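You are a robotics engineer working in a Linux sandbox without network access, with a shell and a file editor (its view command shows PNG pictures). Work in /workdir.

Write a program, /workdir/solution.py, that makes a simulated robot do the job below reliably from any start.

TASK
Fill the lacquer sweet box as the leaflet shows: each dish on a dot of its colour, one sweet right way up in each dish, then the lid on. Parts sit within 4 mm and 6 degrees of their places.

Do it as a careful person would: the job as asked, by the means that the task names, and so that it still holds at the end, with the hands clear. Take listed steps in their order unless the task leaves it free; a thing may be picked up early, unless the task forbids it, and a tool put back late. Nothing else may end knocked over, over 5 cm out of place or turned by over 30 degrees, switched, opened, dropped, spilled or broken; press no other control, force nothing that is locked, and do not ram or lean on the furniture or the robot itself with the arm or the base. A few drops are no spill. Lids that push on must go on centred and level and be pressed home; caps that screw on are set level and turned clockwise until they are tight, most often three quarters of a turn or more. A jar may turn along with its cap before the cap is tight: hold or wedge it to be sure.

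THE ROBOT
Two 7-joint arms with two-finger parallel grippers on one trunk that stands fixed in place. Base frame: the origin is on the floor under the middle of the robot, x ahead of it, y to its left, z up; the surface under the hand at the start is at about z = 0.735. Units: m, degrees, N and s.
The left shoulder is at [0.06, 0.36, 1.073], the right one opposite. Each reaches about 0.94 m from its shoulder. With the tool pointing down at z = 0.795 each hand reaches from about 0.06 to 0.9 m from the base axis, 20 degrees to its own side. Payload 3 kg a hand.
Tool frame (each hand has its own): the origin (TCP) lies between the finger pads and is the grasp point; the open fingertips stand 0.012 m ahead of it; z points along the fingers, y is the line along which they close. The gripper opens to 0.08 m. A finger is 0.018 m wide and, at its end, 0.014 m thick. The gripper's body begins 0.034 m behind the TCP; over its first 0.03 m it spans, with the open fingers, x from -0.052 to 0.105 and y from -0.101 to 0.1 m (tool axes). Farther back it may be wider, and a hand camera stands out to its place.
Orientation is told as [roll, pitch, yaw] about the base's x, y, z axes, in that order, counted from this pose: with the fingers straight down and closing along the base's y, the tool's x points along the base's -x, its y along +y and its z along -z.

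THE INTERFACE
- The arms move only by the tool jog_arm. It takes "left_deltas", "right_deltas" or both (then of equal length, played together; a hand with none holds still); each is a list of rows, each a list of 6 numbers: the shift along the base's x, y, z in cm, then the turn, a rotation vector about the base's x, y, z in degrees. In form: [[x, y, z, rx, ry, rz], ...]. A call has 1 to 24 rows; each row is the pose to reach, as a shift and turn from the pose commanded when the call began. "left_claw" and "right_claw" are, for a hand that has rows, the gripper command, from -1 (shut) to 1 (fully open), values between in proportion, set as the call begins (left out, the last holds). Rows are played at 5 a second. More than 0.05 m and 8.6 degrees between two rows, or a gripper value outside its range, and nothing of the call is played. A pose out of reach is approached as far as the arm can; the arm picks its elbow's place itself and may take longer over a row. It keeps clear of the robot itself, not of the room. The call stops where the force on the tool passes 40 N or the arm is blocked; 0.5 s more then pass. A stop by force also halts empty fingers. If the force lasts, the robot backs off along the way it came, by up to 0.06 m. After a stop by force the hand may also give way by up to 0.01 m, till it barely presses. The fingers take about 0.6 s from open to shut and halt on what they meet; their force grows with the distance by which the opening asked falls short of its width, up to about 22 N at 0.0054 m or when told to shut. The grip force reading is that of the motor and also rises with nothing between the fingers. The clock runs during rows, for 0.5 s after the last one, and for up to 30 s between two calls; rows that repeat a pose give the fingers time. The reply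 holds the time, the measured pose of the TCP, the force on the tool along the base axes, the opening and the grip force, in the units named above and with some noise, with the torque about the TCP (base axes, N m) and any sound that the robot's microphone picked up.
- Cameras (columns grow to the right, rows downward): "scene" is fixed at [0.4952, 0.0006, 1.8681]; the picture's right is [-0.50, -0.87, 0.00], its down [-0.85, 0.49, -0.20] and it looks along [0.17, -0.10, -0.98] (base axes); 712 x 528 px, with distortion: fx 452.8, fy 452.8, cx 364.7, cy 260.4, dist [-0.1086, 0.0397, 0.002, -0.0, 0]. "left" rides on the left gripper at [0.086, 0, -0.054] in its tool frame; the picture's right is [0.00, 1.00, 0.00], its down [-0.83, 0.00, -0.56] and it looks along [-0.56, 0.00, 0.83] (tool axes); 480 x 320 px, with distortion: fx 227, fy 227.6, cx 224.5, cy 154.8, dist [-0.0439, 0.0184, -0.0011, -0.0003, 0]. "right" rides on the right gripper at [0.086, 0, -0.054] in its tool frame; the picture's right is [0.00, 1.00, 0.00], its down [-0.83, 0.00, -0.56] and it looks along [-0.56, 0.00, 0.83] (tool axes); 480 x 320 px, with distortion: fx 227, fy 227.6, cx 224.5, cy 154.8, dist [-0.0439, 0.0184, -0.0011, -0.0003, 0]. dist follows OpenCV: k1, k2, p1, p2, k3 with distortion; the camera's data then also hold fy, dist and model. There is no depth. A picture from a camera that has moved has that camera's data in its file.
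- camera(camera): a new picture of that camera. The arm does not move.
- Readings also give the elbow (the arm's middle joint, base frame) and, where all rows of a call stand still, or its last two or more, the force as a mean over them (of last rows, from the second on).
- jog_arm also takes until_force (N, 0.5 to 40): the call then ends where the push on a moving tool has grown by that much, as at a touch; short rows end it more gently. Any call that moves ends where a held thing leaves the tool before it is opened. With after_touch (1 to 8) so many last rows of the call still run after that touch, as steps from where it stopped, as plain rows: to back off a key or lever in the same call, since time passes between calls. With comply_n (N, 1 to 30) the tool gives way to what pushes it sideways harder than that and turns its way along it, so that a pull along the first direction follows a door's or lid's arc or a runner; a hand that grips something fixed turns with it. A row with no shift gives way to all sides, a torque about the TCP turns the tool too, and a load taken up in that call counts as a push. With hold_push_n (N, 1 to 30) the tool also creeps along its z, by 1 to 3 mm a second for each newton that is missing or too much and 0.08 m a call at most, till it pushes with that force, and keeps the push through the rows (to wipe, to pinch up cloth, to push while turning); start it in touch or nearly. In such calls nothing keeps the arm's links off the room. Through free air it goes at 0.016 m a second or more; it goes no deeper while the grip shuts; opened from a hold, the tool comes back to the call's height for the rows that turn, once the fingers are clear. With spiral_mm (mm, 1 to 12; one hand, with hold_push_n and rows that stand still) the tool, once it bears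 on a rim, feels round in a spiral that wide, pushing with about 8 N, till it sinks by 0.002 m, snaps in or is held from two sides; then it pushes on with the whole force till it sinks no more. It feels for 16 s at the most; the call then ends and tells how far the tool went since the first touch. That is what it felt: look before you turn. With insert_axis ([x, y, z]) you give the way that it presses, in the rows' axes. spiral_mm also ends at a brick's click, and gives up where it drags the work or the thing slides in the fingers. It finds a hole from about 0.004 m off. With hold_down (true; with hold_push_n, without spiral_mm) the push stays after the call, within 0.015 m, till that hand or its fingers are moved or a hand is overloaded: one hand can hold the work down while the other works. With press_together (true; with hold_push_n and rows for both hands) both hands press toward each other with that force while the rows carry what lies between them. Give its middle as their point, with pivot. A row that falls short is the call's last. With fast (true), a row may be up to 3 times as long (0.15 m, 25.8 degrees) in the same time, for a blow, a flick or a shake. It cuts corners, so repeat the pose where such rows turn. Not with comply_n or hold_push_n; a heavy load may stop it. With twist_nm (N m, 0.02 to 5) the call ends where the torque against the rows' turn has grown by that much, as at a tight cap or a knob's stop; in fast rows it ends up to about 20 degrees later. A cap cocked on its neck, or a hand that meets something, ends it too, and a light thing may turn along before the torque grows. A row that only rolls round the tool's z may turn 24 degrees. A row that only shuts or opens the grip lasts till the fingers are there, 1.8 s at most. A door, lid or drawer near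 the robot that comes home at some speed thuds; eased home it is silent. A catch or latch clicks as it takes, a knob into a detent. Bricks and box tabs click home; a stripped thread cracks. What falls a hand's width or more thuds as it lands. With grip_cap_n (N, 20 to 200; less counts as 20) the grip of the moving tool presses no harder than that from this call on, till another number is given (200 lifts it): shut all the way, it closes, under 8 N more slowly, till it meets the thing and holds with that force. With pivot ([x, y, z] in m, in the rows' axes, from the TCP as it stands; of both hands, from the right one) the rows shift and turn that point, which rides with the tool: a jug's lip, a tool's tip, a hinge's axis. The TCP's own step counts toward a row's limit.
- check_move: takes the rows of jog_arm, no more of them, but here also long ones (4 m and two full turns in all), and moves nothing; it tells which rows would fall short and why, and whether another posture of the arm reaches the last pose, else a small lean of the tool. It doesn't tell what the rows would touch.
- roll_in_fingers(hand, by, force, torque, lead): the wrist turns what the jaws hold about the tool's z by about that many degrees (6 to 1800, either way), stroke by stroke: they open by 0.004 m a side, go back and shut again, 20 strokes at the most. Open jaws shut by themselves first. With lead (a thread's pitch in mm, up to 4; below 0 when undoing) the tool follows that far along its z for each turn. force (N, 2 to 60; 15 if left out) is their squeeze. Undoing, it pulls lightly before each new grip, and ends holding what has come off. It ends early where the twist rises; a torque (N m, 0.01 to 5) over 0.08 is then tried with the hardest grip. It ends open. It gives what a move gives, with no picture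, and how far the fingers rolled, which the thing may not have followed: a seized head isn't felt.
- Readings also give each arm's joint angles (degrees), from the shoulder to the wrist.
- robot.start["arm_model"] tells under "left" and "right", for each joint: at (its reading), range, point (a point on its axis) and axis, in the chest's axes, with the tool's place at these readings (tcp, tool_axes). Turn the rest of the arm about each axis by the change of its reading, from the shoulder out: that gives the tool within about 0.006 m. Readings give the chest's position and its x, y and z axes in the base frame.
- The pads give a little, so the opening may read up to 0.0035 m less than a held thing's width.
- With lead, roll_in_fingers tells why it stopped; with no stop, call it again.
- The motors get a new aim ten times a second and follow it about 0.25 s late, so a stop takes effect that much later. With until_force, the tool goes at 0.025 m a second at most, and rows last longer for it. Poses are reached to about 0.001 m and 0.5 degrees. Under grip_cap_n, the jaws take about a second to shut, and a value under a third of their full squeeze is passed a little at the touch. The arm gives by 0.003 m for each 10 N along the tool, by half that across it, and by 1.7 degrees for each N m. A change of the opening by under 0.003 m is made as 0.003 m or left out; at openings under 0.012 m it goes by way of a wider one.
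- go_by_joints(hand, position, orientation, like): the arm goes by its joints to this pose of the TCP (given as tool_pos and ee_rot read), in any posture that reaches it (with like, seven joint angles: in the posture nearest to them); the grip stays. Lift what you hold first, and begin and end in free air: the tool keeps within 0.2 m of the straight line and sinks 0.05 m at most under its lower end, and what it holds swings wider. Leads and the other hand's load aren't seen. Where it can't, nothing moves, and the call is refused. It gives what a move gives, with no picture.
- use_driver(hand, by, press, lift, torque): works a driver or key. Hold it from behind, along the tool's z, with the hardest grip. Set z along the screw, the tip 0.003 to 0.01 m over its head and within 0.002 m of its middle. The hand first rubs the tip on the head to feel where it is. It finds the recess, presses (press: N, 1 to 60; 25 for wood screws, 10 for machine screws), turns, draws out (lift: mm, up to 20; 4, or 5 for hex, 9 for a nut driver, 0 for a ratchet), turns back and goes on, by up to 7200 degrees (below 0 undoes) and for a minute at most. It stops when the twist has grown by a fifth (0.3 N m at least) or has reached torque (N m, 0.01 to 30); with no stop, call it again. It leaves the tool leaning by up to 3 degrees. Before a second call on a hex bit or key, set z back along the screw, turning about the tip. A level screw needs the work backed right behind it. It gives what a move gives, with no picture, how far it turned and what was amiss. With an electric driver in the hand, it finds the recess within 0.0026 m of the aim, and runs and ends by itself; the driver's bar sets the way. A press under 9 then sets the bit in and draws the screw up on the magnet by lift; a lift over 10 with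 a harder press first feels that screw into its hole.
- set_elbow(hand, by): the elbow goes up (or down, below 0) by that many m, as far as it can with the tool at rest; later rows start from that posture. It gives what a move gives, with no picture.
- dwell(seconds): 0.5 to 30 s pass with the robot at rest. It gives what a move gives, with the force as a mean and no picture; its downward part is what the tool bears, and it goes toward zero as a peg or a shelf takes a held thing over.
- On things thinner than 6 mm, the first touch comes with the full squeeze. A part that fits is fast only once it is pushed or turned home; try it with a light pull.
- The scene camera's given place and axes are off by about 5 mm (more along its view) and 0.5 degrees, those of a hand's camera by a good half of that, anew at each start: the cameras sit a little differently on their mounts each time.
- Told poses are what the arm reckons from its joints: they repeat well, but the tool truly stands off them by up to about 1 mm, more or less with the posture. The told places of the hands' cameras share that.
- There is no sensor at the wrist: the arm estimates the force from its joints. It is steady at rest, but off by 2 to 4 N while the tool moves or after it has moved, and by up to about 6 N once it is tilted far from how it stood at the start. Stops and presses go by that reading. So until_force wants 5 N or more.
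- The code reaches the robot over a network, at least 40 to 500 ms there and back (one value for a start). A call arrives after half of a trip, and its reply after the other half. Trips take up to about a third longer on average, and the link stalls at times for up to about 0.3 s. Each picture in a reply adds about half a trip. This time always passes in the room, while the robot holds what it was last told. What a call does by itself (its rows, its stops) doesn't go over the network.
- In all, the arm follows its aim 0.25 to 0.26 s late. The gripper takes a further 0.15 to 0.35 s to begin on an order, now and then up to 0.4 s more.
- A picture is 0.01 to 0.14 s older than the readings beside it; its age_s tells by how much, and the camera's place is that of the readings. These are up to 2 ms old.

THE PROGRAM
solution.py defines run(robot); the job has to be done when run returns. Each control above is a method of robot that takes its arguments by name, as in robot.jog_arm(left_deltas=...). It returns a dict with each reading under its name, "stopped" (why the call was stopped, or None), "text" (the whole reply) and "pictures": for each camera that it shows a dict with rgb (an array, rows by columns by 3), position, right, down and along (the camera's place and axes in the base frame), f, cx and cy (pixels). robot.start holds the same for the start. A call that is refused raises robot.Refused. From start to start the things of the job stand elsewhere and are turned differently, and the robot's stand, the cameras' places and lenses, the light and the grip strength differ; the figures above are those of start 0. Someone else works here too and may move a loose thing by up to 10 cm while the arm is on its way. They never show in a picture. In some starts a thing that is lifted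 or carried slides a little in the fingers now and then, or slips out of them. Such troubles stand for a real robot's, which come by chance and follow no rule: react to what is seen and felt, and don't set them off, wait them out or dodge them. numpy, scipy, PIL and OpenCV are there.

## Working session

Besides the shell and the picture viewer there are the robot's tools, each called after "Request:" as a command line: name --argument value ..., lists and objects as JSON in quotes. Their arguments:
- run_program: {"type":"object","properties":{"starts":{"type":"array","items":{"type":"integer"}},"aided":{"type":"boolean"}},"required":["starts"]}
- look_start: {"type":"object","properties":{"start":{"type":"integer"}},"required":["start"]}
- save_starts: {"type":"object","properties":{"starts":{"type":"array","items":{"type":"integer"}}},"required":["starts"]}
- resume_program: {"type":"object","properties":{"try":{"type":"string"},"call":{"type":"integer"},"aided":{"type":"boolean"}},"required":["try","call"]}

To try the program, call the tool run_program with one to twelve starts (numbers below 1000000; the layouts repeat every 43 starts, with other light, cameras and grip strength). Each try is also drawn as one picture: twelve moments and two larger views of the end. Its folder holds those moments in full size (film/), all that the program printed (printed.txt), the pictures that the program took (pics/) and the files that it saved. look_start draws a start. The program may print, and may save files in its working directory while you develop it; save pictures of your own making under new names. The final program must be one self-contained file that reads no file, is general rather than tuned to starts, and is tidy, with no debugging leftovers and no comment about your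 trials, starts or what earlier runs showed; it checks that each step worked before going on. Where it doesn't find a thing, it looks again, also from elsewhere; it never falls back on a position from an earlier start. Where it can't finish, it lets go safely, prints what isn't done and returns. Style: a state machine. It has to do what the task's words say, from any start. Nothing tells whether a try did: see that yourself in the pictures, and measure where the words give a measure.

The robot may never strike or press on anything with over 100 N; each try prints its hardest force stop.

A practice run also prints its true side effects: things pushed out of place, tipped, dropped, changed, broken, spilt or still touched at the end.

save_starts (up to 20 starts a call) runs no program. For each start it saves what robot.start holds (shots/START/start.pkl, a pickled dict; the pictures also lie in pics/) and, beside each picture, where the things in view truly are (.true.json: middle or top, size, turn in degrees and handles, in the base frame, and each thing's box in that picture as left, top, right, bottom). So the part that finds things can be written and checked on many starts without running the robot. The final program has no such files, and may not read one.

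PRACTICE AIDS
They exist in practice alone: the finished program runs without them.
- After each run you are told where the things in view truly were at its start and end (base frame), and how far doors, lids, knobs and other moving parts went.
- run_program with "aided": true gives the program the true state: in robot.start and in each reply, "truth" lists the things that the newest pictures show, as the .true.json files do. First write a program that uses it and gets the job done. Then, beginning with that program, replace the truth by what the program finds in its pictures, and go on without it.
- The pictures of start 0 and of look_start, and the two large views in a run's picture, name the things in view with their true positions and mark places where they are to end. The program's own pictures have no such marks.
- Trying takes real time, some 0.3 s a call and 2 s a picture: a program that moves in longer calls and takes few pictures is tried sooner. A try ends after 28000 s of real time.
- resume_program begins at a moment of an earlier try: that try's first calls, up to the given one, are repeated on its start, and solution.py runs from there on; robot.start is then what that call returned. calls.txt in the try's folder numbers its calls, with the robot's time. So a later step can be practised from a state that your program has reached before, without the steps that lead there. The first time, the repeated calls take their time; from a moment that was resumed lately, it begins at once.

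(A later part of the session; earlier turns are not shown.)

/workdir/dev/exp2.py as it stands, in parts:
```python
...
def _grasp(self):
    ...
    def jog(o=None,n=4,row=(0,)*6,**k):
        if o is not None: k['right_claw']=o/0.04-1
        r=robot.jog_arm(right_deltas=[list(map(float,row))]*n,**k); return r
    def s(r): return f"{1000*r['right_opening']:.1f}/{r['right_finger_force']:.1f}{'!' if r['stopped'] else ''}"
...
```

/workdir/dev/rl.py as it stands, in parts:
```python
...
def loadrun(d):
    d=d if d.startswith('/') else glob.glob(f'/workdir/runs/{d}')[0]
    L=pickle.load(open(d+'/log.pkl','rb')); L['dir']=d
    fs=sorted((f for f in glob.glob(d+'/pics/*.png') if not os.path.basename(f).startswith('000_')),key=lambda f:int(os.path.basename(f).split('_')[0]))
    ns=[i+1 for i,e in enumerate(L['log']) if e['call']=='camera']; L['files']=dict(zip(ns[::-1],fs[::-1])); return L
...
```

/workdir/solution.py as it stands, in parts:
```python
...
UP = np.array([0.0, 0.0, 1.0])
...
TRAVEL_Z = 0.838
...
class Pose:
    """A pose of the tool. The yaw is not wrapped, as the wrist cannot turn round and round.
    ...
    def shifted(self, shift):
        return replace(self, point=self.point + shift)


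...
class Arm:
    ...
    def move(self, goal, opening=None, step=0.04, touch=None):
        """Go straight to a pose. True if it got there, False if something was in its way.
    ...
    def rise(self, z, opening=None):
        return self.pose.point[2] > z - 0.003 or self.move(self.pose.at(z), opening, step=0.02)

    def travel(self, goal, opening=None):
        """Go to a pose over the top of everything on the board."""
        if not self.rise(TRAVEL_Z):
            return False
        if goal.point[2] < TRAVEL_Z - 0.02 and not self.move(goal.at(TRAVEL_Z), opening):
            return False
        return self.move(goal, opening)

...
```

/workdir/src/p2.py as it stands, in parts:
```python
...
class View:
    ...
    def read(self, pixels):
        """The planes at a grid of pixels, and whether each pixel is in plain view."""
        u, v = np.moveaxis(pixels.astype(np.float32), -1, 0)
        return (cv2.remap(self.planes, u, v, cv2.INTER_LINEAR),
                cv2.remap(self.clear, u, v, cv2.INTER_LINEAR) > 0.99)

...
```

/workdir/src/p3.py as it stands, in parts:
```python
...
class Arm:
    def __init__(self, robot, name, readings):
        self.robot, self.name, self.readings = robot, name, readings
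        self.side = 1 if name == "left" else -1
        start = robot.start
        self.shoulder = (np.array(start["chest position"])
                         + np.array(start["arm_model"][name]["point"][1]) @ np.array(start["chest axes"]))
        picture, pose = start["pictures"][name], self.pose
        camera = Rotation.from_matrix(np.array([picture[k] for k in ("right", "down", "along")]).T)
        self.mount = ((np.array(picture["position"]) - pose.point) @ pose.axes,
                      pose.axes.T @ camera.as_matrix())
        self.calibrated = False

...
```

```bash
cd /workdir/dev; python - <<'E'
from rl import *
for d,ns in (('022_start14',(169,170,171,176)),('022_start3',(246,247,251,252))):
    L=loadrun(d)
    for n in ns:
        e=L['log'][n-1]; 
        if e['call']=='camera': continue
        print(d,n,len(e['kw']['right_deltas']),np.array(e['kw']['right_deltas'][0]),np.array(e['kw']['right_deltas'][-1]),{k:v for k,v in e['kw'].items() if 'deltas' not in k}); print('   ',e['reply']['text'][:420].replace('\n',' | ')); print('   ',e['reply']['right_joint angles'])
print({k:v for k,v in L['start']['arm_model']['right'].items() if k in('range',)})
E
cd ..; grep -n "plan " runs/022_start14/out.txt | tail -3 | cut -c1-300; grep -n "plan " runs/022_start3/out.txt | cut -c1-300 | head -12; sed -n '/^230 /,/^248 /p' runs/022_start3/out.txt | cut -c1-220
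```

```text
022_start14 170 20 [ 0.29  0.78 -0.26 -0.06  0.72  7.27] [  5.87  15.53  -5.24 -18.27   5.39 144.37] {'right_claw': -1.0}
    clock: 333.8 | left_tool_pos: [0.4, 0.4899, 0.9828] | left_ee_rot: [-0.1, 0.2, -0.2] | left_ft_force: [1.3, 0.2, 0.9] | left_ft_torque: [-0.14, 0.06, -0.18] | left_opening: 0.0237 | left_finger_force: 0.0 | left_joint angles: [5.2, -27.8, -27.6, 158.0, -16.7, 48.5, -8.4] | left_elbow: [-0.0191, 0.4061, 1.387] | right_tool_pos: [0.7916, -0.2257, 0.928] | right_ee_rot: [0.2, 15.7, 7.5] | right_ft_force: [-0.8, -0.3, -0.8] | right_ft_torque: [
    [12.4, 69.5, -8.3, 26.4, 8.3, 100.1, 1.3]
022_start14 171 20 [ 0.3   0.78 -0.26 -0.15  0.7   7.27] [  5.92  15.54  -5.26 -18.73   3.05 144.5 ] {'right_claw': -1.0}
    clock: 334.7 | left_tool_pos: [0.4001, 0.49, 0.9828] | left_ee_rot: [-0.1, 0.1, -0.2] | left_ft_force: [1.3, 0.2, 0.8] | left_ft_torque: [-0.14, 0.07, -0.18] | left_opening: 0.0237 | left_finger_force: 0.1 | left_joint angles: [5.2, -27.8, -27.6, 158.0, -16.7, 48.5, -8.4] | left_elbow: [-0.0191, 0.4061, 1.387] | right_tool_pos: [0.7908, -0.2241, 0.9265] | right_ee_rot: [0.2, 15.8, 9.0] | right_ft_force: [-0.9, -1.0, -1.3] | right_ft_torque:
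    [12.6, 69.6, -8.3, 26.4, 8.0, 100.1, -0.1]
022_start14 176 20 [ 0.31  0.75 -0.25 -0.22  0.67  7.03] [  6.12  15.05  -5.04 -18.25   1.64 139.76] {'right_claw': -1.0}
    clock: 339.1 | left_tool_pos: [0.4002, 0.4898, 0.9828] | left_ee_rot: [-0.1, 0.2, -0.2] | left_ft_force: [1.1, 0.6, 0.3] | left_ft_torque: [-0.17, 0.07, -0.21] | left_opening: 0.0237 | left_finger_force: 0.1 | left_joint angles: [5.2, -27.8, -27.6, 158.0, -16.7, 48.5, -8.4] | left_elbow: [-0.0191, 0.4061, 1.387] | right_tool_pos: [0.7887, -0.2176, 0.9237] | right_ee_rot: [0.3, 16.2, 15.9] | right_ft_force: [0.8, -0.4, -1.4] | right_ft_torqu
    [13.4, 70.6, -7.9, 24.8, 6.1, 100.9, -5.8]
022_start3 246 20 [ 0.11  0.02 -0.16 -0.04  0.07 -0.4 ] [ 2.18  0.42 -3.17 -0.81  1.44 -8.05] {'until_force': 6.5}
    clock: 501.9 | left_tool_pos: [0.4001, 0.4894, 0.9833] | left_ee_rot: [0.5, 0.0, 0.0] | left_ft_force: [-0.3, -0.5, -0.8] | left_ft_torque: [-0.06, 0.23, 0.06] | left_opening: 0.0236 | left_finger_force: 0.1 | left_joint angles: [-16.2, -25.4, -4.8, 158.7, -3.5, 46.4, -18.2] | left_elbow: [-0.0011, 0.35, 1.394] | right_tool_pos: [0.806, -0.0809, 0.8264] | right_ee_rot: [-1.6, 15.1, 157.8] | right_ft_force: [-1.7, 0.2, -1.3] | right_ft_torqu
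    [163.8, -96.8, -88.7, 65.1, -110.5, 82.0, -108.0]
022_start3 247 20 [ 0.11  0.03 -0.15 -0.05  0.07 -0.39] [ 2.26  0.57 -3.09 -0.83  1.52 -7.87] {'until_force': 6.5}
    clock: 503.3 | left_tool_pos: [0.4001, 0.4894, 0.9833] | left_ee_rot: [0.5, 0.0, 0.0] | left_ft_force: [-0.4, 0.2, -0.5] | left_ft_torque: [-0.15, 0.24, 0.07] | left_opening: 0.0236 | left_finger_force: 0.2 | left_joint angles: [-16.2, -25.4, -4.8, 158.7, -3.5, 46.4, -18.2] | left_elbow: [-0.0011, 0.35, 1.394] | right_tool_pos: [0.8064, -0.081, 0.8241] | right_ee_rot: [-1.6, 15.1, 157.4] | right_ft_force: [-0.2, 1.1, -1.4] | right_ft_torque
    [164.0, -97.7, -87.6, 64.8, -111.8, 82.6, -107.8]
022_start3 251 20 [ 0.07  0.02 -0.11 -0.04  0.05 -0.21] [ 1.37  0.44 -2.12 -0.68  1.02 -4.2 ] {'until_force': 6.5}
    clock: 508.4 | left_tool_pos: [0.4002, 0.4894, 0.9833] | left_ee_rot: [0.5, 0.0, 0.0] | left_ft_force: [0.9, -0.5, -0.4] | left_ft_torque: [-0.09, 0.26, 0.06] | left_opening: 0.0236 | left_finger_force: 0.2 | left_joint angles: [-16.2, -25.4, -4.8, 158.7, -3.5, 46.4, -18.2] | left_elbow: [-0.0011, 0.35, 1.394] | right_tool_pos: [0.8068, -0.0838, 0.8184] | right_ee_rot: [-1.9, 15.1, 155.9] | right_ft_force: [0.7, 0.9, -0.5] | right_ft_torque
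    [163.6, -98.0, -88.0, 64.9, -112.0, 82.1, -106.5]
022_start3 252 20 [ 0.07  0.03 -0.1  -0.04  0.05 -0.21] [ 1.46  0.56 -2.06 -0.71  1.09 -4.15] {'until_force': 6.5}
    clock: 510.0 | left_tool_pos: [0.4001, 0.4894, 0.9833] | left_ee_rot: [0.5, 0.0, 0.0] | left_ft_force: [0.8, -0.5, -0.3] | left_ft_torque: [-0.08, 0.26, 0.06] | left_opening: 0.0236 | left_finger_force: 0.1 | left_joint angles: [-16.2, -25.4, -4.8, 158.7, -3.5, 46.4, -18.2] | left_elbow: [-0.0011, 0.35, 1.394] | right_tool_pos: [0.8069, -0.0842, 0.8168] | right_ee_rot: [-1.9, 15.1, 155.4] | right_ft_force: [-1.7, 0.9, 0.9] | right_ft_torque
    [163.8, -98.1, -88.1, 64.7, -112.1, 82.0, -106.0]
{'range': [[-164.0, 164.0], [-99.0, 99.0], [-164.0, 164.0], [6.0, 174.0], [-164.0, 164.0], [-33.0, 179.0], [-209.0, 119.0]]}
358:   plan right hook green [0.8714, -0.0159, 0.775] yaw 164.2 tilt 0.0 m 0.94 sh 0.84 | true [0.87, -0.016, 0.761] yaw -106.0 tilt 0 err [1.4, 0.1, 0.0] -> slot None [0.808, 0.014, 0.775] pick [204.0, -35.0, 0.0] place [204.0, -35.0, 0.0] cost 58 cpu 0.6
400:   plan right hook green [0.8715, -0.0157, 0.775] yaw 163.8 tilt 0.0 m 0.95 sh 1.00 | true [0.87, -0.016, 0.761] yaw -106.0 tilt 0 err [1.5, 0.3, 0.0] -> slot None [0.808, 0.014, 0.775] pick [204.0, -35.0, 0.0] place [204.0, -35.0, 0.0] cost 59 cpu 0.8
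442:   plan right hook green [0.871, -0.0154, 0.775] yaw 164.0 tilt 0.0 m 0.89 sh 1.00 | true [0.87, -0.016, 0.761] yaw -106.0 tilt 0 err [1.0, 0.6, 0.0] -> slot None [0.808, 0.014, 0.775] pick [204.0, -35.0, 0.0] place [204.0, -35.0, 0.0] cost 59 cpu 0.8
50:   plan right spread yellow [0.58, -0.0862, 0.775] yaw 24.0 tilt 0.0 m 0.92 sh 1.00 | true [0.58, -0.086, 0.761] yaw 174.0 tilt 0 err [-0.0, -0.2, 0.0] -> slot 0 [0.798, -0.13, 0.781] pick [54.0, -0.0, 0.0] place [30.0, -0.0, 0.0] cost 0 cpu 0.0
92:   plan right spread yellow [0.6335, -0.0042, 0.775] yaw 30.0 tilt 0.0 m 0.82 sh 1.00 | true [0.634, -0.004, 0.761] yaw 180.0 tilt 0 err [-0.5, -0.2, 0.0] -> slot 0 [0.798, -0.131, 0.781] pick [60.0, -0.0, 0.0] place [90.0, -0.0, 0.0] cost 0 cpu 0.0
121:   plan left pinch pink [0.7512, 0.0998, 0.775] yaw 179.9 tilt 0.0 m 0.87 sh 1.00 | true [0.751, 0.1, 0.761] yaw -90.0 tilt 0 err [0.2, -0.2, 0.0] -> slot None [0.709, 0.019, 0.775] pick [-30.0, -0.0, 0.0] place [-70.0, -0.0, 0.0] cost 7 cpu 0.5
142:   plan right spread pink [0.7088, 0.0194, 0.775] yaw 139.9 tilt 0.0 m 0.00 sh 0.00 | true [0.751, 0.1, 0.761] yaw -90.0 tilt 0 err [-42.2, -80.6, 0.0] -> slot 4 [0.733, -0.131, 0.781] pick [50.0, -0.0, 0.0] place [90.0, -0.0, 0.0] cost 1 cpu 0.1
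173:   plan left pinch pink [0.6462, 0.2413, 0.775] yaw 179.8 tilt 0.0 m 0.92 sh 1.00 | true [0.646, 0.242, 0.761] yaw -90.0 tilt 0 err [0.2, -0.7, 0.0] -> slot None [0.709, 0.019, 0.775] pick [-30.0, -0.0, 0.0] place [-70.0, -0.0, 0.0] cost 6 cpu 0.3
194:   plan right spread pink [0.7088, 0.0194, 0.775] yaw 139.8 tilt 0.0 m 0.00 sh 0.00 | true [0.734, -0.13, 0.767] yaw -90.0 tilt 0 err [-25.2, 149.4, -6.0] -> slot 6 [0.83, -0.187, 0.781] pick [230.0, -0.0, 0.0] place [30.0, -0.0, 0.0] cost 6 cpu 0.1
347:   plan left pinch pink [0.8572, 0.2417, 0.775] yaw 179.6 tilt 0.0 m 0.91 sh 0.73 | true [0.856, 0.242, 0.761] yaw -90.0 tilt 0 err [1.2, -0.3, 0.0] -> slot None [0.709, 0.019, 0.775] pick [-30.0, 8.0, 0.0] place [-70.0, 8.0, 0.0] cost 14 cpu 0.3
368:   plan right spread pink [0.7088, 0.0194, 0.775] yaw 139.6 tilt 0.0 m 0.00 sh 0.00 | true [0.734, -0.13, 0.767] yaw -90.0 tilt 0 err [-25.2, 149.4, -6.0] -> slot 2 [0.83, -0.075, 0.781] pick [230.0, -14.0, 0.0] place [150.0, -14.0, 0.0] cost 23 cpu 0.1
536:   plan right spread pink [0.7112, 0.0166, 0.775] yaw 139.9 tilt 0.0 m 0.95 sh 1.00 | true [0.712, 0.016, 0.761] yaw -130.0 tilt 0 err [-0.8, 0.6, 0.0] -> slot 2 [0.83, -0.073, 0.781] pick [230.0, -14.0, 0.0] place [150.0, -14.0, 0.0] cost 29 cpu 0.1
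581:   plan right spread pink [0.7112, 0.0164, 0.775] yaw 140.0 tilt 0.0 m 0.92 sh 1.00 | true [0.712, 0.016, 0.761] yaw -130.0 tilt 0 err [-0.8, 0.4, 0.0] -> slot 2 [0.83, -0.075, 0.781] pick [230.0, -14.0, 0.0] place [150.0, -14.0, 0.0] cost 29 cpu 0.1
626:   plan right spread pink [0.7117, 0.0173, 0.775] yaw 139.9 tilt 0.0 m 0.94 sh 1.00 | true [0.712, 0.016, 0.761] yaw -130.0 tilt 0 err [-0.3, 1.3, 0.0] -> slot 2 [0.83, -0.074, 0.781] pick [230.0, -14.0, 0.0] place [150.0, -14.0, 0.0] cost 29 cpu 0.1
670:   plan right spread pink [0.711, 0.0177, 0.775] yaw 140.1 tilt 0.0 m 0.70 sh 1.00 | true [0.712, 0.016, 0.761] yaw -130.0 tilt 0 err [-1.0, 1.7, 0.0] -> slot 2 [0.829, -0.073, 0.781] pick [230.0, -14.0, 0.0] place [150.0, -14.0, 0.0] cost 29 cpu 0.1
230 t=482.2 r [0.799, -0.066, 0.8324] [-0.9, 14.8, 166.3] F[0.4, 1.1, -1.1] o=0.0344 g=0.1
231 t=483.7 r [0.8001, -0.0685, 0.8309] [-0.9, 14.8, 165.8] F[-1.9, -0.1, -1.3] o=0.0344 g=0.0
232 t=485.0 r [0.8003, -0.0706, 0.8273] [-1.3, 15.0, 164.2] F[-2.3, 0.4, -0.1] o=0.0344 g=0.0
233 t=486.4 r [0.8014, -0.0722, 0.8252] [-1.3, 14.9, 163.3] F[-1.9, 0.7, -1.1] o=0.0344 g=0.0
234 t=487.9 r [0.8022, -0.0737, 0.8237] [-1.3, 15.0, 162.3] F[-1.3, 0.7, 3.6] o=0.0344 g=0.1
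235 t=489.5 r [0.8028, -0.0747, 0.8232] [-1.5, 14.7, 161.4] F[0.7, 0.2, 1.5] o=0.0344 g=0.0 STOP stopped in row 4 (right hand): the force on the tool changed by as much as was asked; the 
236 t=490.6 r [0.8019, -0.0743, 0.8374] [-1.3, 15.2, 161.5] F[0.3, 2.4, -1.8] o=0.0344 g=0.1
237 t=491.6 r [0.8036, -0.0738, 0.8372] [-1.2, 15.1, 161.0] F[-1.7, 0.4, -2.0] o=0.0344 g=0.1
238 camera right
   check_hand pink [0.8029, -0.0737, 0.8347] yaw 71.3 tilt 1.6 m 0.85 sh 0.54 | true [0.803, -0.074, 0.821] yaw 161.0 tilt 1 err [0.2, 0.5, -0.3]
   track_box True box [0.7973, -0.1301, 0.793] yaw -0.4 tilt 0.0 m 0.81 sh 0.42 | true [0.798, -0.13, 0.77] yaw -90.0 tilt 0 err [-0.7, -0.1, 0.0]
239 t=492.9 r [0.8036, -0.0739, 0.8373] [-1.3, 15.2, 161.0] F[-1.6, 0.3, -1.9] o=0.0344 g=0.1
240 t=493.9 r [0.8036, -0.0739, 0.8373] [-1.3, 15.2, 161.0] F[-1.7, 0.3, -2.0] o=0.0344 g=0.0
241 t=495.2 r [0.8043, -0.0763, 0.8355] [-1.2, 15.1, 160.5] F[-1.9, 1.3, 0.8] o=0.0344 g=0.1
242 t=496.7 r [0.8052, -0.0777, 0.8332] [-1.5, 15.2, 159.6] F[-1.3, -0.9, -3.8] o=0.0344 g=0.0
243 t=498.3 r [0.8056, -0.0787, 0.8302] [-1.6, 15.1, 158.9] F[-1.5, 1.4, -1.9] o=0.0344 g=0.1
244 t=499.4 r [0.8056, -0.0792, 0.8288] [-1.6, 15.0, 158.4] F[-2.1, 0.0, -2.6] o=0.0344 g=0.0
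245 t=500.6 r [0.8058, -0.0794, 0.8289] [-1.6, 15.1, 158.4] F[-1.8, -0.2, -2.6] o=0.0344 g=0.0
246 t=501.9 r [0.806, -0.0809, 0.8264] [-1.6, 15.1, 157.8] F[-1.7, 0.2, -1.3] o=0.0344 g=0.0
247 t=503.3 r [0.8064, -0.081, 0.8241] [-1.6, 15.1, 157.4] F[-0.2, 1.1, -1.4] o=0.0344 g=0.1
248 t=504.6 r [0.807, -0.0835, 0.8235] [-2.1, 15.2, 156.7] F[0.7, -0.1, -2.3] o=0.0344 g=0.0
```

```bash
cd /workdir/dev; cat > grips2.py <<'E'
from rl import *
import re
for p in sorted(sum((glob.glob('/workdir/runs/'+a) for a in sys.argv[1:]),[])):
    lines=open(p+'/out.txt').read().split('\n'); out=[]
    for i,l in enumerate(lines):
        m=re.match(r'   plan (\w+) (\w+) (\w+) ',l)
        if m: kind=m.group(3); relay='slot None' in l
        if l.startswith('== grasp') and kind in('mooncake','pastry','persimmon'):
            s=kind[:2]+('r' if relay else '')+':'
            for q in lines[i+3:i+9]:
                m=re.search(r'o=(\S+) g=(\S+)( STOP)?',q)
                if m: s+=f"{float(m.group(1))*1000:.1f}/{m.group(2)}{'!' if m.group(3) else ''} "
                elif 'check_hand' in q: s+='LOST' if 'None' in q else ''; break
            out.append(s)
    print(os.path.basename(p),' | '.join(out))
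E
python grips2.py '022_*'
```

```text
022_start10 
022_start14 
022_start2 mo:40.6/6.2 40.6/5.8  | mo:40.6/5.8 40.6/5.5  | mor:40.6/7.2 40.6/6.8  | mo:40.6/6.6 40.6/6.6  | pa:40.9/1.1 40.9/1.1  | pa:40.6/0.5! 40.9/1.7  | pa:38.1/2.7! 40.9/0.1 LOST | pa:40.3/1.1! 40.3/0.9  | pe:40.0/6.4 40.0/6.6 
022_start25 mo:40.3/8.2 40.3/8.6  | mo:40.6/8.7 40.6/8.0  | mo:40.6/6.3 40.6/7.8  | pa:34.6/10.5! 40.6/0.9  | pa:40.3/1.2! 40.3/0.7  | par:40.6/1.7! 40.6/0.8  | pa:34.6/10.9! 40.0/0.0 LOST | pa:40.3/1.4! 40.3/1.6  | pe:39.5/9.8 39.5/10.6 
022_start27 
022_start3 
022_start33 mo:40.3/6.3 40.3/6.2  | mor:40.9/7.3 40.9/6.8  | mo:40.5/6.9 40.5/6.9  | mor:40.3/6.4 40.3/6.2  | mo:40.9/5.3 40.9/5.5  | pa:33.6/11.2! 40.1/0.0 LOST | pa:40.3/1.5! 40.3/1.3  | pa:40.1/1.2! 40.1/0.3  | par:40.3/1.6! 40.3/1.7  | pa:40.7/1.4 40.7/0.9  | per:39.9/8.5 39.9/8.8  | pe:40.1/8.5 40.1/8.3 
022_start35 mo:40.5/7.2 40.5/7.6  | mor:40.5/8.3 40.5/8.3  | mo:40.5/8.5 40.5/8.6  | mor:40.8/7.4 40.8/7.7  | mo:40.5/6.6 40.5/6.4  | pa:40.3/2.0! 40.3/0.9  | par:40.3/1.3! 40.5/2.0  | pa:40.8/0.9 40.8/1.9  | par:39.5/2.3! 39.5/2.1 LOST | par:40.3/1.5! 40.3/1.7  | pa:40.5/1.2! 40.5/1.4  | pe:39.8/9.2 39.8/8.9 
022_start4 mo:40.9/7.3 40.9/7.0  | mo:40.7/6.5 40.7/6.6  | mo:40.7/8.1 40.7/7.5  | pa:35.4/16.3! 40.0/0.0 LOST | pa:40.5/0.8! 40.5/1.4  | pa:40.3/0.9! 40.3/0.5  | par:40.3/1.2! 40.5/1.4  | pa:40.7/0.8 40.7/1.2  | pe:39.8/8.1 39.8/8.5 
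022_start42 mo:40.9/7.6 38.9/0.0! 38.9/0.0 LOST | mo:40.9/7.5 40.9/7.8  | mo:40.6/8.1 40.6/8.6  | mor:40.3/7.5 40.3/6.9  | mo:40.9/6.4 40.9/6.6  | pa:38.3/3.5! 41.3/0.0 LOST | pa:40.3/1.4! 40.3/1.2  | pa:40.3/1.1! 40.3/1.9  | pa:40.3/1.2! 40.3/1.9  | pe:40.3/8.6 40.3/8.9 
022_start5 mo:40.9/6.9 40.9/7.2  | mor:40.9/6.5 40.9/6.4  | mo:40.9/6.0 40.9/6.6  | mor:40.9/7.1 40.9/6.3  | mo:40.7/4.8 40.7/5.7  | pa:35.7/16.0! 40.3/0.1 LOST | pa:40.5/1.7! 40.5/1.3  | pa:40.3/1.2! 40.1/0.9  | pa:40.3/1.6! 40.3/1.4  | pe:40.1/7.3 40.1/6.6 
022_start6 mo:40.5/6.8 40.5/7.1  | mor:40.8/8.0 40.8/6.7  | mo:40.8/7.4 40.8/7.0  | mor:40.5/5.6 40.5/5.0  | mo:40.8/7.7 40.8/7.4  | pa:35.7/10.0! 40.8/0.0 LOST | pa:35.0/8.4! 40.1/0.2 LOST | pa:40.5/1.7 40.5/1.3! 40.5/1.4  | pa:39.8/1.3! 39.8/1.1  | par:35.4/9.2! 40.8/0.2 LOST | par:35.0/9.7! 40.5/0.1 LOST | par:40.5/1.6! 40.5/1.2  | pa:40.1/1.3! 40.1/1.1  | pe:40.1/8.1 40.1/8.2 
```

```bash
cd /workdir; cat dev/exp2.py; for r in 017_start25 018_start25 019_start25 020_start25 021_start6; do echo "=== $r"; grep -v "^==\|loose\|camera\|sight\|track\|board\|box \|plan" runs/$r/out.txt | tail -n 32 | cut -c1-150; done
```

```text
def _choose(self):
    import sys
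    if not hasattr(self,'todo'):
        room=self.room(); self.todo=[]
        for kind,n in (('mooncake',1),('pastry',3),('persimmon',1)):
            c=[self.plan_direct(t,[0],room) for t in self.loose if t.kind==kind]
            self.todo+=[x for x in c if x][:n]
        self.np=0
    if not self.todo: return None
    self.carry=self.todo.pop(0); return self.approach
def _grasp(self):
    carry=self.carry; arm=self.right; pick=carry.pick; robot=self.robot
    arm.move(pick.shifted(0.025*UP)); arm.move(pick,step=0.004)
    def jog(o=None,n=4,row=(0,)*6,**k):
        if o is not None: k['right_claw']=o/0.04-1
        r=robot.jog_arm(right_deltas=[list(map(float,row))]*n,**k); return r
    def s(r): return f"{1000*r['right_opening']:.1f}/{r['right_finger_force']:.1f}{'!' if r['stopped'] else ''}"
    kind=carry.thing.kind
    if kind=='mooncake': T=[41.3,41,41,40.6,40.6,40.2,40.2,39.8,39.4,38,36]
    elif kind=='persimmon': T=[41.6,41,40.6,40.2,39.8,39.4,39]
    else: T=[[35.0]*8,[41.5]*8,[39.0]*8][self.np]; self.np+=1
    out=[]
    for t in T:
        jog(0.058,2); a=jog(t/1000); b=robot.dwell(seconds=1.0)
        out.append((f'{t}:' if kind!='pastry' else '')+(s(a)+'>' if abs(a['right_opening']-b['right_opening'])>0.0007 else '')+s(b)+('!' if a['stopped'] else ''))
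    print('EXP',kind[:4],T[0],' '.join(out))
    jog(0.062,2); arm.rise(TRAVEL_Z)
    return self.choose
Job.choose=_choose; Job.grasp=_grasp
_sb=Job.setback
Job.setback=lambda self,r,s: (print('setback',r),self.choose)[1]
=== 017_start25
=== 018_start25
=== 019_start25
=== 020_start25
=== 021_start6
129 t=206.8 r [0.5715, -0.4486, 0.7678] [0.3, -0.1, 29.6] F[-0.5, -0.3, 0.1] o=0.0408 g=1.1
EXP past 41.5 40.5/1.1! 40.5/0.9! 40.8/1.8! 36.7/9.4!>41.8/1.3! 36.4/9.8!>41.5/1.1! 40.8/0.8! 40.8/1.6! 40.8/1.1!
130 t=208.2 r [0.5715, -0.4486, 0.7678] [0.3, -0.1, 29.6] F[-0.5, -0.4, 0.2] o=0.0619 g=0.1
131 t=209.8 r [0.5711, -0.4483, 0.8374] [0.3, -0.1, 29.6] F[1.3, 2.6, -0.3] o=0.0619 g=0.1
132 t=212.0 r [0.5903, -0.1725, 0.8518] [0.2, -0.1, 30.0] F[1.3, 1.6, -1.3] o=0.0619 g=0.1
134 t=213.4 r [0.5884, -0.1739, 0.8026] [-0.2, -0.2, 29.9] F[0.3, 2.1, 0.4] o=0.0619 g=0.0
136 t=214.7 r [0.5894, -0.1732, 0.7916] [0.2, 0.1, 29.9] F[0.1, 1.8, 0.6] o=0.0619 g=0.0
137 t=216.9 r [0.5899, -0.1741, 0.7668] [-0.1, 0.0, 30.3] F[-0.1, 2.2, 0.9] o=0.0619 g=0.1
138 t=217.9 r [0.5896, -0.1739, 0.7667] [-0.1, 0.0, 30.3] F[0.6, 1.5, 0.9] o=0.0578 g=0.1
139 t=219.5 r [0.5895, -0.1739, 0.7666] [0.0, 0.0, 30.3] F[0.6, 1.7, 0.7] o=0.0384 g=14.1 STOP stopped in row 3 (right hand): the held thing left the 
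140 t=221.1 r [0.5896, -0.1739, 0.7669] [-0.1, 0.0, 30.3] F[0.6, 2.4, -0.2] o=0.0422 g=5.0
141 t=222.5 r [0.5896, -0.1739, 0.767] [-0.1, 0.0, 30.3] F[0.7, 2.2, 0.0] o=0.0575 g=0.0
142 t=224.3 r [0.5896, -0.1739, 0.7669] [-0.1, 0.0, 30.3] F[0.8, 2.4, -0.1] o=0.0415 g=1.8
143 t=225.9 r [0.5896, -0.1739, 0.7669] [-0.1, 0.0, 30.3] F[0.8, 2.3, 0.0] o=0.0415 g=1.6
144 t=227.3 r [0.5896, -0.1739, 0.7669] [-0.1, 0.0, 30.3] F[0.6, 2.3, -0.2] o=0.0585 g=0.1
145 t=229.1 r [0.5896, -0.1739, 0.7668] [-0.1, 0.0, 30.3] F[0.7, 2.3, -0.3] o=0.0411 g=2.8
146 t=230.7 r [0.5896, -0.1739, 0.7668] [-0.1, 0.0, 30.3] F[0.9, 2.3, -0.1] o=0.0411 g=2.2
147 t=231.9 r [0.5896, -0.1739, 0.7668] [-0.1, 0.0, 30.3] F[0.8, 2.3, -0.1] o=0.0581 g=0.0
148 t=233.9 r [0.5896, -0.1739, 0.7667] [-0.1, 0.0, 30.3] F[0.8, 2.3, -0.2] o=0.0405 g=3.4
149 t=235.5 r [0.5896, -0.1739, 0.7667] [-0.1, 0.0, 30.3] F[0.8, 2.3, -0.1] o=0.0405 g=3.5
150 t=236.9 r [0.5896, -0.1739, 0.7667] [-0.1, 0.0, 30.3] F[0.6, 2.4, -0.1] o=0.0575 g=0.0
151 t=238.4 r [0.5896, -0.1739, 0.7665] [-0.1, 0.0, 30.3] F[0.8, 2.2, -0.4] o=0.0374 g=15.3 STOP stopped in row 4 (right hand): the held thing left th
152 t=240.0 r [0.5896, -0.1739, 0.7665] [-0.1, 0.0, 30.3] F[0.8, 2.1, -0.4] o=0.0371 g=15.2
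153 t=241.2 r [0.5896, -0.1739, 0.7666] [-0.1, 0.0, 30.3] F[0.8, 2.3, -0.1] o=0.0581 g=0.2
154 t=243.0 r [0.5896, -0.1739, 0.7664] [-0.1, 0.0, 30.3] F[0.7, 2.4, -0.1] o=0.0401 g=2.4
155 t=244.6 r [0.5896, -0.1739, 0.7664] [-0.1, 0.0, 30.3] F[0.8, 2.3, 0.0] o=0.0401 g=2.4
156 t=246.0 r [0.5897, -0.1739, 0.7665] [-0.1, 0.0, 30.3] F[0.7, 2.2, 0.2] o=0.0581 g=0.1
157 t=248.0 r [0.5896, -0.1739, 0.7664] [0.0, 0.0, 30.3] F[0.6, 2.5, -0.2] o=0.0394 g=3.9
158 t=249.6 r [0.5896, -0.1739, 0.7665] [0.0, 0.0, 30.3] F[0.8, 2.4, 0.1] o=0.0394 g=3.4
EXP pers 41.6 41.6:38.4/14.1!>42.2/5.0! 41:41.5/1.6 40.6:41.1/2.2 40.2:40.5/3.5 39.8:37.1/15.2! 39.4:40.1/2.4 39:39.4/3.4
159 t=251.2 r [0.5896, -0.1739, 0.7664] [-0.1, 0.0, 30.3] F[0.8, 2.1, 0.0] o=0.0626 g=0.1
160 t=252.8 r [0.5892, -0.1738, 0.8376] [0.0, 0.0, 30.3] F[1.4, 1.3, -0.5] o=0.0626 g=0.0grep: runs/017_start25/out.txt: No such file or directory
grep: runs/018_start25/out.txt: No such file or directory
grep: runs/019_start25/out.txt: No such file or directory
grep: runs/020_start25/out.txt: No such file or directory
```

```bash
cd /workdir; grep -H "^EXP" runs/021_*/out.txt | cut -c6-400; for r in 017 018 019 020; do echo "=== $r"; cat runs/${r}_start25/printed.txt | cut -c1-420 | head -40; done
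```

```text
021_start1/out.txt:EXP moon 41.3 41.3:41.7/1.3 41:41.4/2.4 41:41.4/2.5 40.6:41.4/2.4 40.6:41.4/2.3 40.2:41.4/2.8 40.2:41.4/2.1 39.8:41.2/4.1 39.4:41.2/5.0 38:40.9/7.6 36:40.3/11.7
021_start1/out.txt:EXP past 35.0 36.7/4.0 36.4/5.1 36.1/4.8 36.7/4.2 36.4/4.3 36.4/4.8 36.4/4.8 36.7/4.2
021_start1/out.txt:EXP pers 41.6 41.6:42.3/1.5 41:37.8/15.3!>41.2/0.6! 40.6:40.9/1.1 40.2:40.6/2.2 39.8:40.6/2.0 39.4:40.6/2.4 39:40.0/3.8
021_start5/out.txt:EXP moon 41.3 41.3:41.6/2.3 41:41.6/3.0 41:39.3/25.7! 40.6:41.4/3.2 40.6:41.4/3.4 40.2:41.4/3.3 40.2:41.4/3.3 39.8:40.9/5.1 39.4:40.9/6.3 38:40.5/8.9 36:39.9/13.7
021_start5/out.txt:EXP past 35.0 36.3/5.2 36.7/4.7 36.1/4.9 36.5/3.4 36.7/3.8 36.1/5.4 36.5/4.3 36.1/5.1
021_start5/out.txt:EXP past 41.5 41.4/1.0! 41.8/0.9 37.0/15.5!>42.0/0.9! 40.5/1.1! 41.8/0.8 39.5/3.8!>36.5/14.9! 41.6/0.6! 41.8/0.6
021_start5/out.txt:EXP past 39.0 39.5/1.9 39.7/2.2! 39.3/1.6 39.5/1.6! 39.3/2.3 34.4/16.2!>39.1/1.5! 39.5/1.2 33.0/12.3!>39.1/1.3!
021_start5/out.txt:EXP pers 41.6 41.6:41.8/0.3 41:41.2/1.5 40.6:40.9/2.1 40.2:40.7/3.1 39.8:40.5/2.8 39.4:40.3/2.5 39:36.7/23.3!>39.3/2.7!
021_start6/out.txt:EXP moon 41.3 41.3:41.5/1.0 41:40.8/4.8 41:41.5/1.1 40.6:41.1/2.1 40.6:41.1/2.1 40.2:50.0/0.5!>41.1/2.5! 40.2:39.4/18.1! 39.8:41.1/3.0 39.4:40.8/4.1 38:40.1/9.1 36:39.8/12.4
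021_start6/out.txt:EXP past 35.0 34.3/1.1!>35.7/1.9! 35.4/0.6!>30.9/10.5! 35.4/1.0! 35.0/0.3! 29.9/9.4!>35.4/0.2! 33.7/1.0! 35.0/0.7 33.7/1.1
021_start6/out.txt:EXP past 41.5 40.5/1.1! 40.5/0.9! 40.8/1.8! 36.7/9.4!>41.8/1.3! 36.4/9.8!>41.5/1.1! 40.8/0.8! 40.8/1.6! 40.8/1.1!
021_start6/out.txt:EXP pers 41.6 41.6:38.4/14.1!>42.2/5.0! 41:41.5/1.6 40.6:41.1/2.2 40.2:40.5/3.5 39.8:37.1/15.2! 39.4:40.1/2.4 39:39.4/3.4
021_start7/out.txt:EXP moon 41.3 41.3:41.4/1.5 41:40.6/6.6 41:41.3/1.9 40.6:41.1/2.3 40.6:39.0/24.3! 40.2:41.1/3.1 40.2:41.1/3.5 39.8:40.9/4.8! 39.4:40.7/5.8 38:40.1/11.0 36:39.4/18.2
021_start7/out.txt:EXP past 35.0 35.3/2.2! 34.4/1.7! 34.3/2.0! 34.5/1.9! 35.3/1.4! 34.7/1.5! 35.0/1.4! 35.3/0.8
021_start7/out.txt:EXP past 41.5 41.6/0.9! 40.7/1.6! 40.7/1.7! 40.7/1.1! 40.8/1.2! 40.9/1.3! 40.8/1.1! 40.8/1.4!
021_start7/out.txt:EXP pers 41.6 41.6:41.5/3.8! 41:41.7/3.6 40.6:41.0/5.3 40.2:41.4/3.3 39.8:41.0/4.8 39.4:40.8/5.7 39:40.7/5.5
021_start9/out.txt:EXP moon 41.3 41.3:41.5/1.6 41:40.5/6.8 41:40.5/8.0 40.6:41.0/3.5 40.6:38.7/30.8 40.2:40.8/4.6 40.2:41.0/3.6 39.8:38.5/33.5! 39.4:40.5/8.2 38:40.0/12.2 36:39.3/20.7
021_start9/out.txt:EXP past 35.0 29.0/14.8!>35.7/0.0! 32.8/3.4!>34.3/24.5! 34.5/1.6! 34.8/1.4! 35.0/1.0! 38.7/4.4!>35.2/1.3! 32.5/3.9!>34.8/0.6! 35.2/1.1!
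021_start9/out.txt:EXP past 41.5 41.5/0.4! 41.5/0.9! 40.5/1.5! 41.5/0.7! 40.0/2.5! 40.8/1.6! 40.5/1.9! 41.8/0.6
021_start9/out.txt:EXP past 39.0 39.3/2.0 37.7/3.8! 39.3/2.1 37.5/2.8! 39.3/2.1 37.7/3.2! 39.5/2.3 38.5/3.3!
021_start9/out.txt:EXP pers 41.6 41.6:42.0/2.7 41:36.0/18.1!>41.3/0.0! 40.6:40.3/0.4 40.2:40.5/0.0 39.8:39.5/1.0 39.4:38.0/4.1 39:37.7/4.0
=== 017
4rows 2.5 39.0/23!>39.0/22 39.0/23!>39.0/23 39.0/23!>39.0/23 40.8/3!>41.1/3 39.0/22!>39.0/23 39.0/23!>39.0/23 39.0/23!>39.0/22 39.0/23!>39.0/23
1row 1.9 40.3/9!>39.0/23 39.3/24!>39.3/23 40.6/10>40.6/10 40.0/26!>39.0/23 39.3/23!>39.3/23 40.3/2!>41.1/3 40.6/2!>41.1/3 39.3/24!>39.0/24
2stage 3.9 39.0/23!>41.1/4 39.0/23!>39.3/24 40.3/2!>41.1/4 40.6/26!>41.1/4 39.0/23!>39.0/23 39.0/23!>39.0/23 40.0/0!>41.1/4 39.0/24!>39.0/23
moving 2.0 39.5/24!>39.0/24 39.0/22!>39.3/23 40.0/1!>41.1/4 39.3/24!>41.1/4 40.8/3!>41.1/4 39.5/1!>41.1/3 39.3/24!>39.0/23 40.3/27!>39.0/24
8rows 1.9 47.3/4!>39.0/23 39.0/24!>39.0/23 39.0/23!>39.0/23 39.0/23!>39.0/23 39.0/23!>39.3/24 39.0/23!>39.0/23 40.0/1!>41.1/3 39.0/23!>39.0/24
=== 018
1mm 1.6 40.3/9>39.0/23 39.5/24>39.0/23 40.3/10>39.3/24 39.0/23!>39.0/23 39.0/22!>39.0/23 39.0/23!>39.0/23
3mm 1.5 39.0/23!>39.0/23 40.8/4!>41.1/3 41.1/3>41.1/3 39.0/23!>39.0/23 39.0/23!>39.0/23 39.5/24>39.0/23
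0.0406 2.0 39.0/23!>39.0/23 41.1/3>41.1/2 41.1/2>41.1/2 41.1/2>41.1/2 41.1/3>41.1/3 41.1/3>41.1/3
0.041 2.2 39.3/22>39.3/22 39.3/22>39.3/22 39.3/22>39.3/21 39.3/22>39.3/22 39.3/21>39.3/21 39.3/21>39.3/22
0.0414 2.0 41.6/0>41.6/1 41.6/1>41.6/0 41.9/0>41.9/1 41.9/0>41.9/0 41.9/0>41.9/0 41.9/0>41.9/0
0.038 2.0 40.0/11>40.0/11 40.0/11>40.0/11 40.0/11>40.0/12 40.0/12>40.0/11 40.0/11>40.0/11 40.0/11>40.0/11
air 2.0 40.0/0>40.0/0 40.0/0>40.0/0 40.0/0>40.0/0 40.0/0>40.0/0 40.0/0>40.0/0 40.0/0>40.0/0
cap 2.3 39.0/23!>39.0/23 41.1/4>41.1/4 39.0/23!>39.3/23 39.0/24!>39.0/23 41.1/4>41.1/4 39.0/23!>39.0/23
=== 019
41.6 42.1/0 42.1/0 42.1/0 42.1/0 42.1/0 42.1/0
41.3 41.3/1 41.6/1 41.6/0 41.6/0 41.6/0 41.6/0
41.0 41.1/1 41.6/1 40.6/6 41.3/2 39.3/20 39.3/21
40.7 39.0/22!39.0/22 39.0/22!39.0/22 39.3/22!39.3/22 39.3/22!39.3/22 39.3/22!39.3/23 39.3/22!39.3/22
40.4 41.1/3 41.1/3 39.0/22!39.3/22 41.1/3 41.1/3 39.0/22!39.3/23
40.1 39.0/23!39.0/23 40.6/2!41.1/4 39.0/23!39.0/23 39.0/24!39.3/24 40.6/24!39.0/24 39.0/23!39.0/23
39.8 40.8/6 40.8/6 40.8/6 40.8/6 40.8/6 40.8/6
39.5 40.8/7 40.8/6 40.8/7 40.8/6 40.8/6 40.8/6
39.2 40.6/6 40.6/9 40.6/8 40.6/8 40.3/9 40.8/6
38.9 40.3/9 40.3/10 40.6/9 40.3/9 40.3/9 40.6/8
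38.6 40.3/8 40.3/8 40.3/9 40.3/8 40.3/9 40.3/10
38.3 40.3/11 40.3/11 40.3/11 40.0/11 40.3/10 40.3/11
38.0 40.3/11 40.0/11 40.0/11 40.0/10 40.3/12 40.0/12
37.7 39.8/13 40.0/14 40.0/13 40.0/13 40.0/14 39.8/13
37.4 39.8/13 40.0/14 39.8/13 40.0/13 39.8/13 39.8/13
=== 020
44.0 43.9/0.1>43.9/0.0 43.9/0.1>43.9/0.0 43.9/0.0>43.9/0.0
43.5 43.9/0.0>43.9/0.1 43.9/0.1>43.9/0.1 43.9/0.0>43.9/0.0
43.0 43.4/0.1>42.9/0.2 42.9/0.9>42.9/0.0 43.2/0.6>43.2/0.9
42.5 42.4/1.0>42.4/0.4 41.1/1.8!>41.1/1.2 42.6/0.9>42.6/0.2
42.0 41.9/0.6!>41.9/0.5 35.9/9.9!>39.0/16.9 42.4/0.3>42.4/0.6
41.5 35.6/9.5!>41.6/1.0 41.6/0.3>41.9/0.5 41.9/0.4>41.3/0.1
41.0 40.8/1.0!>40.8/1.3 40.0/1.8!>40.0/1.0 40.3/2.1!>40.0/1.2
40.5 40.6/1.3!>40.6/0.9 34.3/8.6!>40.3/0.9 39.8/1.2!>39.5/1.2
40.0 40.0/1.4!>40.0/0.9 39.5/1.3!>39.3/1.2 39.0/2.0!>38.7/2.0
39.5 39.0/1.5!>39.0/1.4 38.2/3.1!>38.0/1.3 38.0/3.0!>37.7/2.3
39.0 37.2/3.2!>36.9/4.0 37.7/2.6!>37.4/2.8 37.7/2.9!>37.7/2.3
38.5 36.4/4.3!>33.8/13.6 37.4/2.5!>37.4/1.5 32.5/10.4!>38.5/1.1
38.0 32.0/9.6!>38.0/0.9 37.2/1.2!>37.2/1.3 37.4/1.5!>37.4/1.2
37.5 36.4/1.9!>36.1/1.7 36.7/1.8!>36.4/1.9 31.7/10.1!>37.7/1.1
37.0 30.9/10.7!>36.9/1.5 36.1/1.3!>36.1/1.5 36.1/0.9!>36.1/1.2
36.5 36.4/1.4!>36.7/0.7 30.7/10.0!>36.7/1.2 35.9/1.2!>35.9/0.7
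36.0 30.2/10.0!>36.4/0.8 35.6/1.5!>35.4/1.7 30.2/10.2!>36.4/1.0
35.5 29.9/11.0!>35.9/1.0 34.8/2.2!>34.6/1.9 34.8/1.7!>34.8/1.2
35.0 35.6/0.0!>28.6/8.7 34.3/1.8!>34.3/1.9 34.3/1.2!>34.3/1.2
34.5 34.6/1.4!>34.6/1.5 34.1/1.7!>34.1/2.1 34.6/0.9!>34.6/1.2
```

```bash
cd /workdir; cat > dev/exp3.py <<'E'
def run(robot):
    readings=dict(robot.start); arm=Arm(robot,'right',readings)
    def jog(o=None,n=4,row=(0,)*6,**k):
        if o is not None: k['right_claw']=o/0.04-1
        r=robot.jog_arm(right_deltas=[list(map(float,row))]*n,**k); readings.update(r); return r
    def s(r): return f"{1000*r['right_opening']:.1f}/{r['right_finger_force']:.1f}{'!' if r['stopped'] else ''}"
    P=[(0.543,-0.117),(0.522,-0.397),(0.485,-0.477)]
    jog(0.062)
    for p,(mode,t) in zip(P,TRIALS):
        pick=Pose(np.array([*p,0.768]),-20 if p[1]<-0.2 else 60); pick=replace(pick,yaw=90.0); arm.travel(pick.shifted(0.04*UP)); out=[]
        for k in range(3):
            if mode=='A':
                arm.move(pick,step=0.006); a=jog(t); b=robot.dwell(seconds=1.0); o=s(a)+'>'+s(b)
            else:
                arm.move(pick.shifted(0.022*UP)); jog(t,5)
                r=robot.jog_arm(right_deltas=[[0,0,-0.2*i,0,0,0] for i in range(1,12)]+[[0,0,-2.2,0,0,0]]); readings.update(r)
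                b=robot.dwell(seconds=1.0); o=s(r)+f"(z{1000*(r['right_tool_pos'][2]-0.768):.1f},F{b['right_ft_force'][2]})>"+s(b)
            r=robot.jog_arm(right_deltas=[[0,0,1,0,0,0],[0,0,2,0,0,0],[0,0,3,0,0,0],[0,0,3,0,0,0]]); readings.update(r); b=robot.dwell(seconds=2.0)
            o+=' up '+s(r)+'>'+s(b); arm.move(pick.shifted(0.001*UP),step=0.006); jog(0.062); out.append(o)
        print(mode,t,' | '.join(out)); arm.rise(TRAVEL_Z)
TRIALS=[('A',0.033),('W',0.040),('A',0.0315)]
E
cat src/p[1-4].py dev/exp3.py > solution.py
```

```text
(no output)
```

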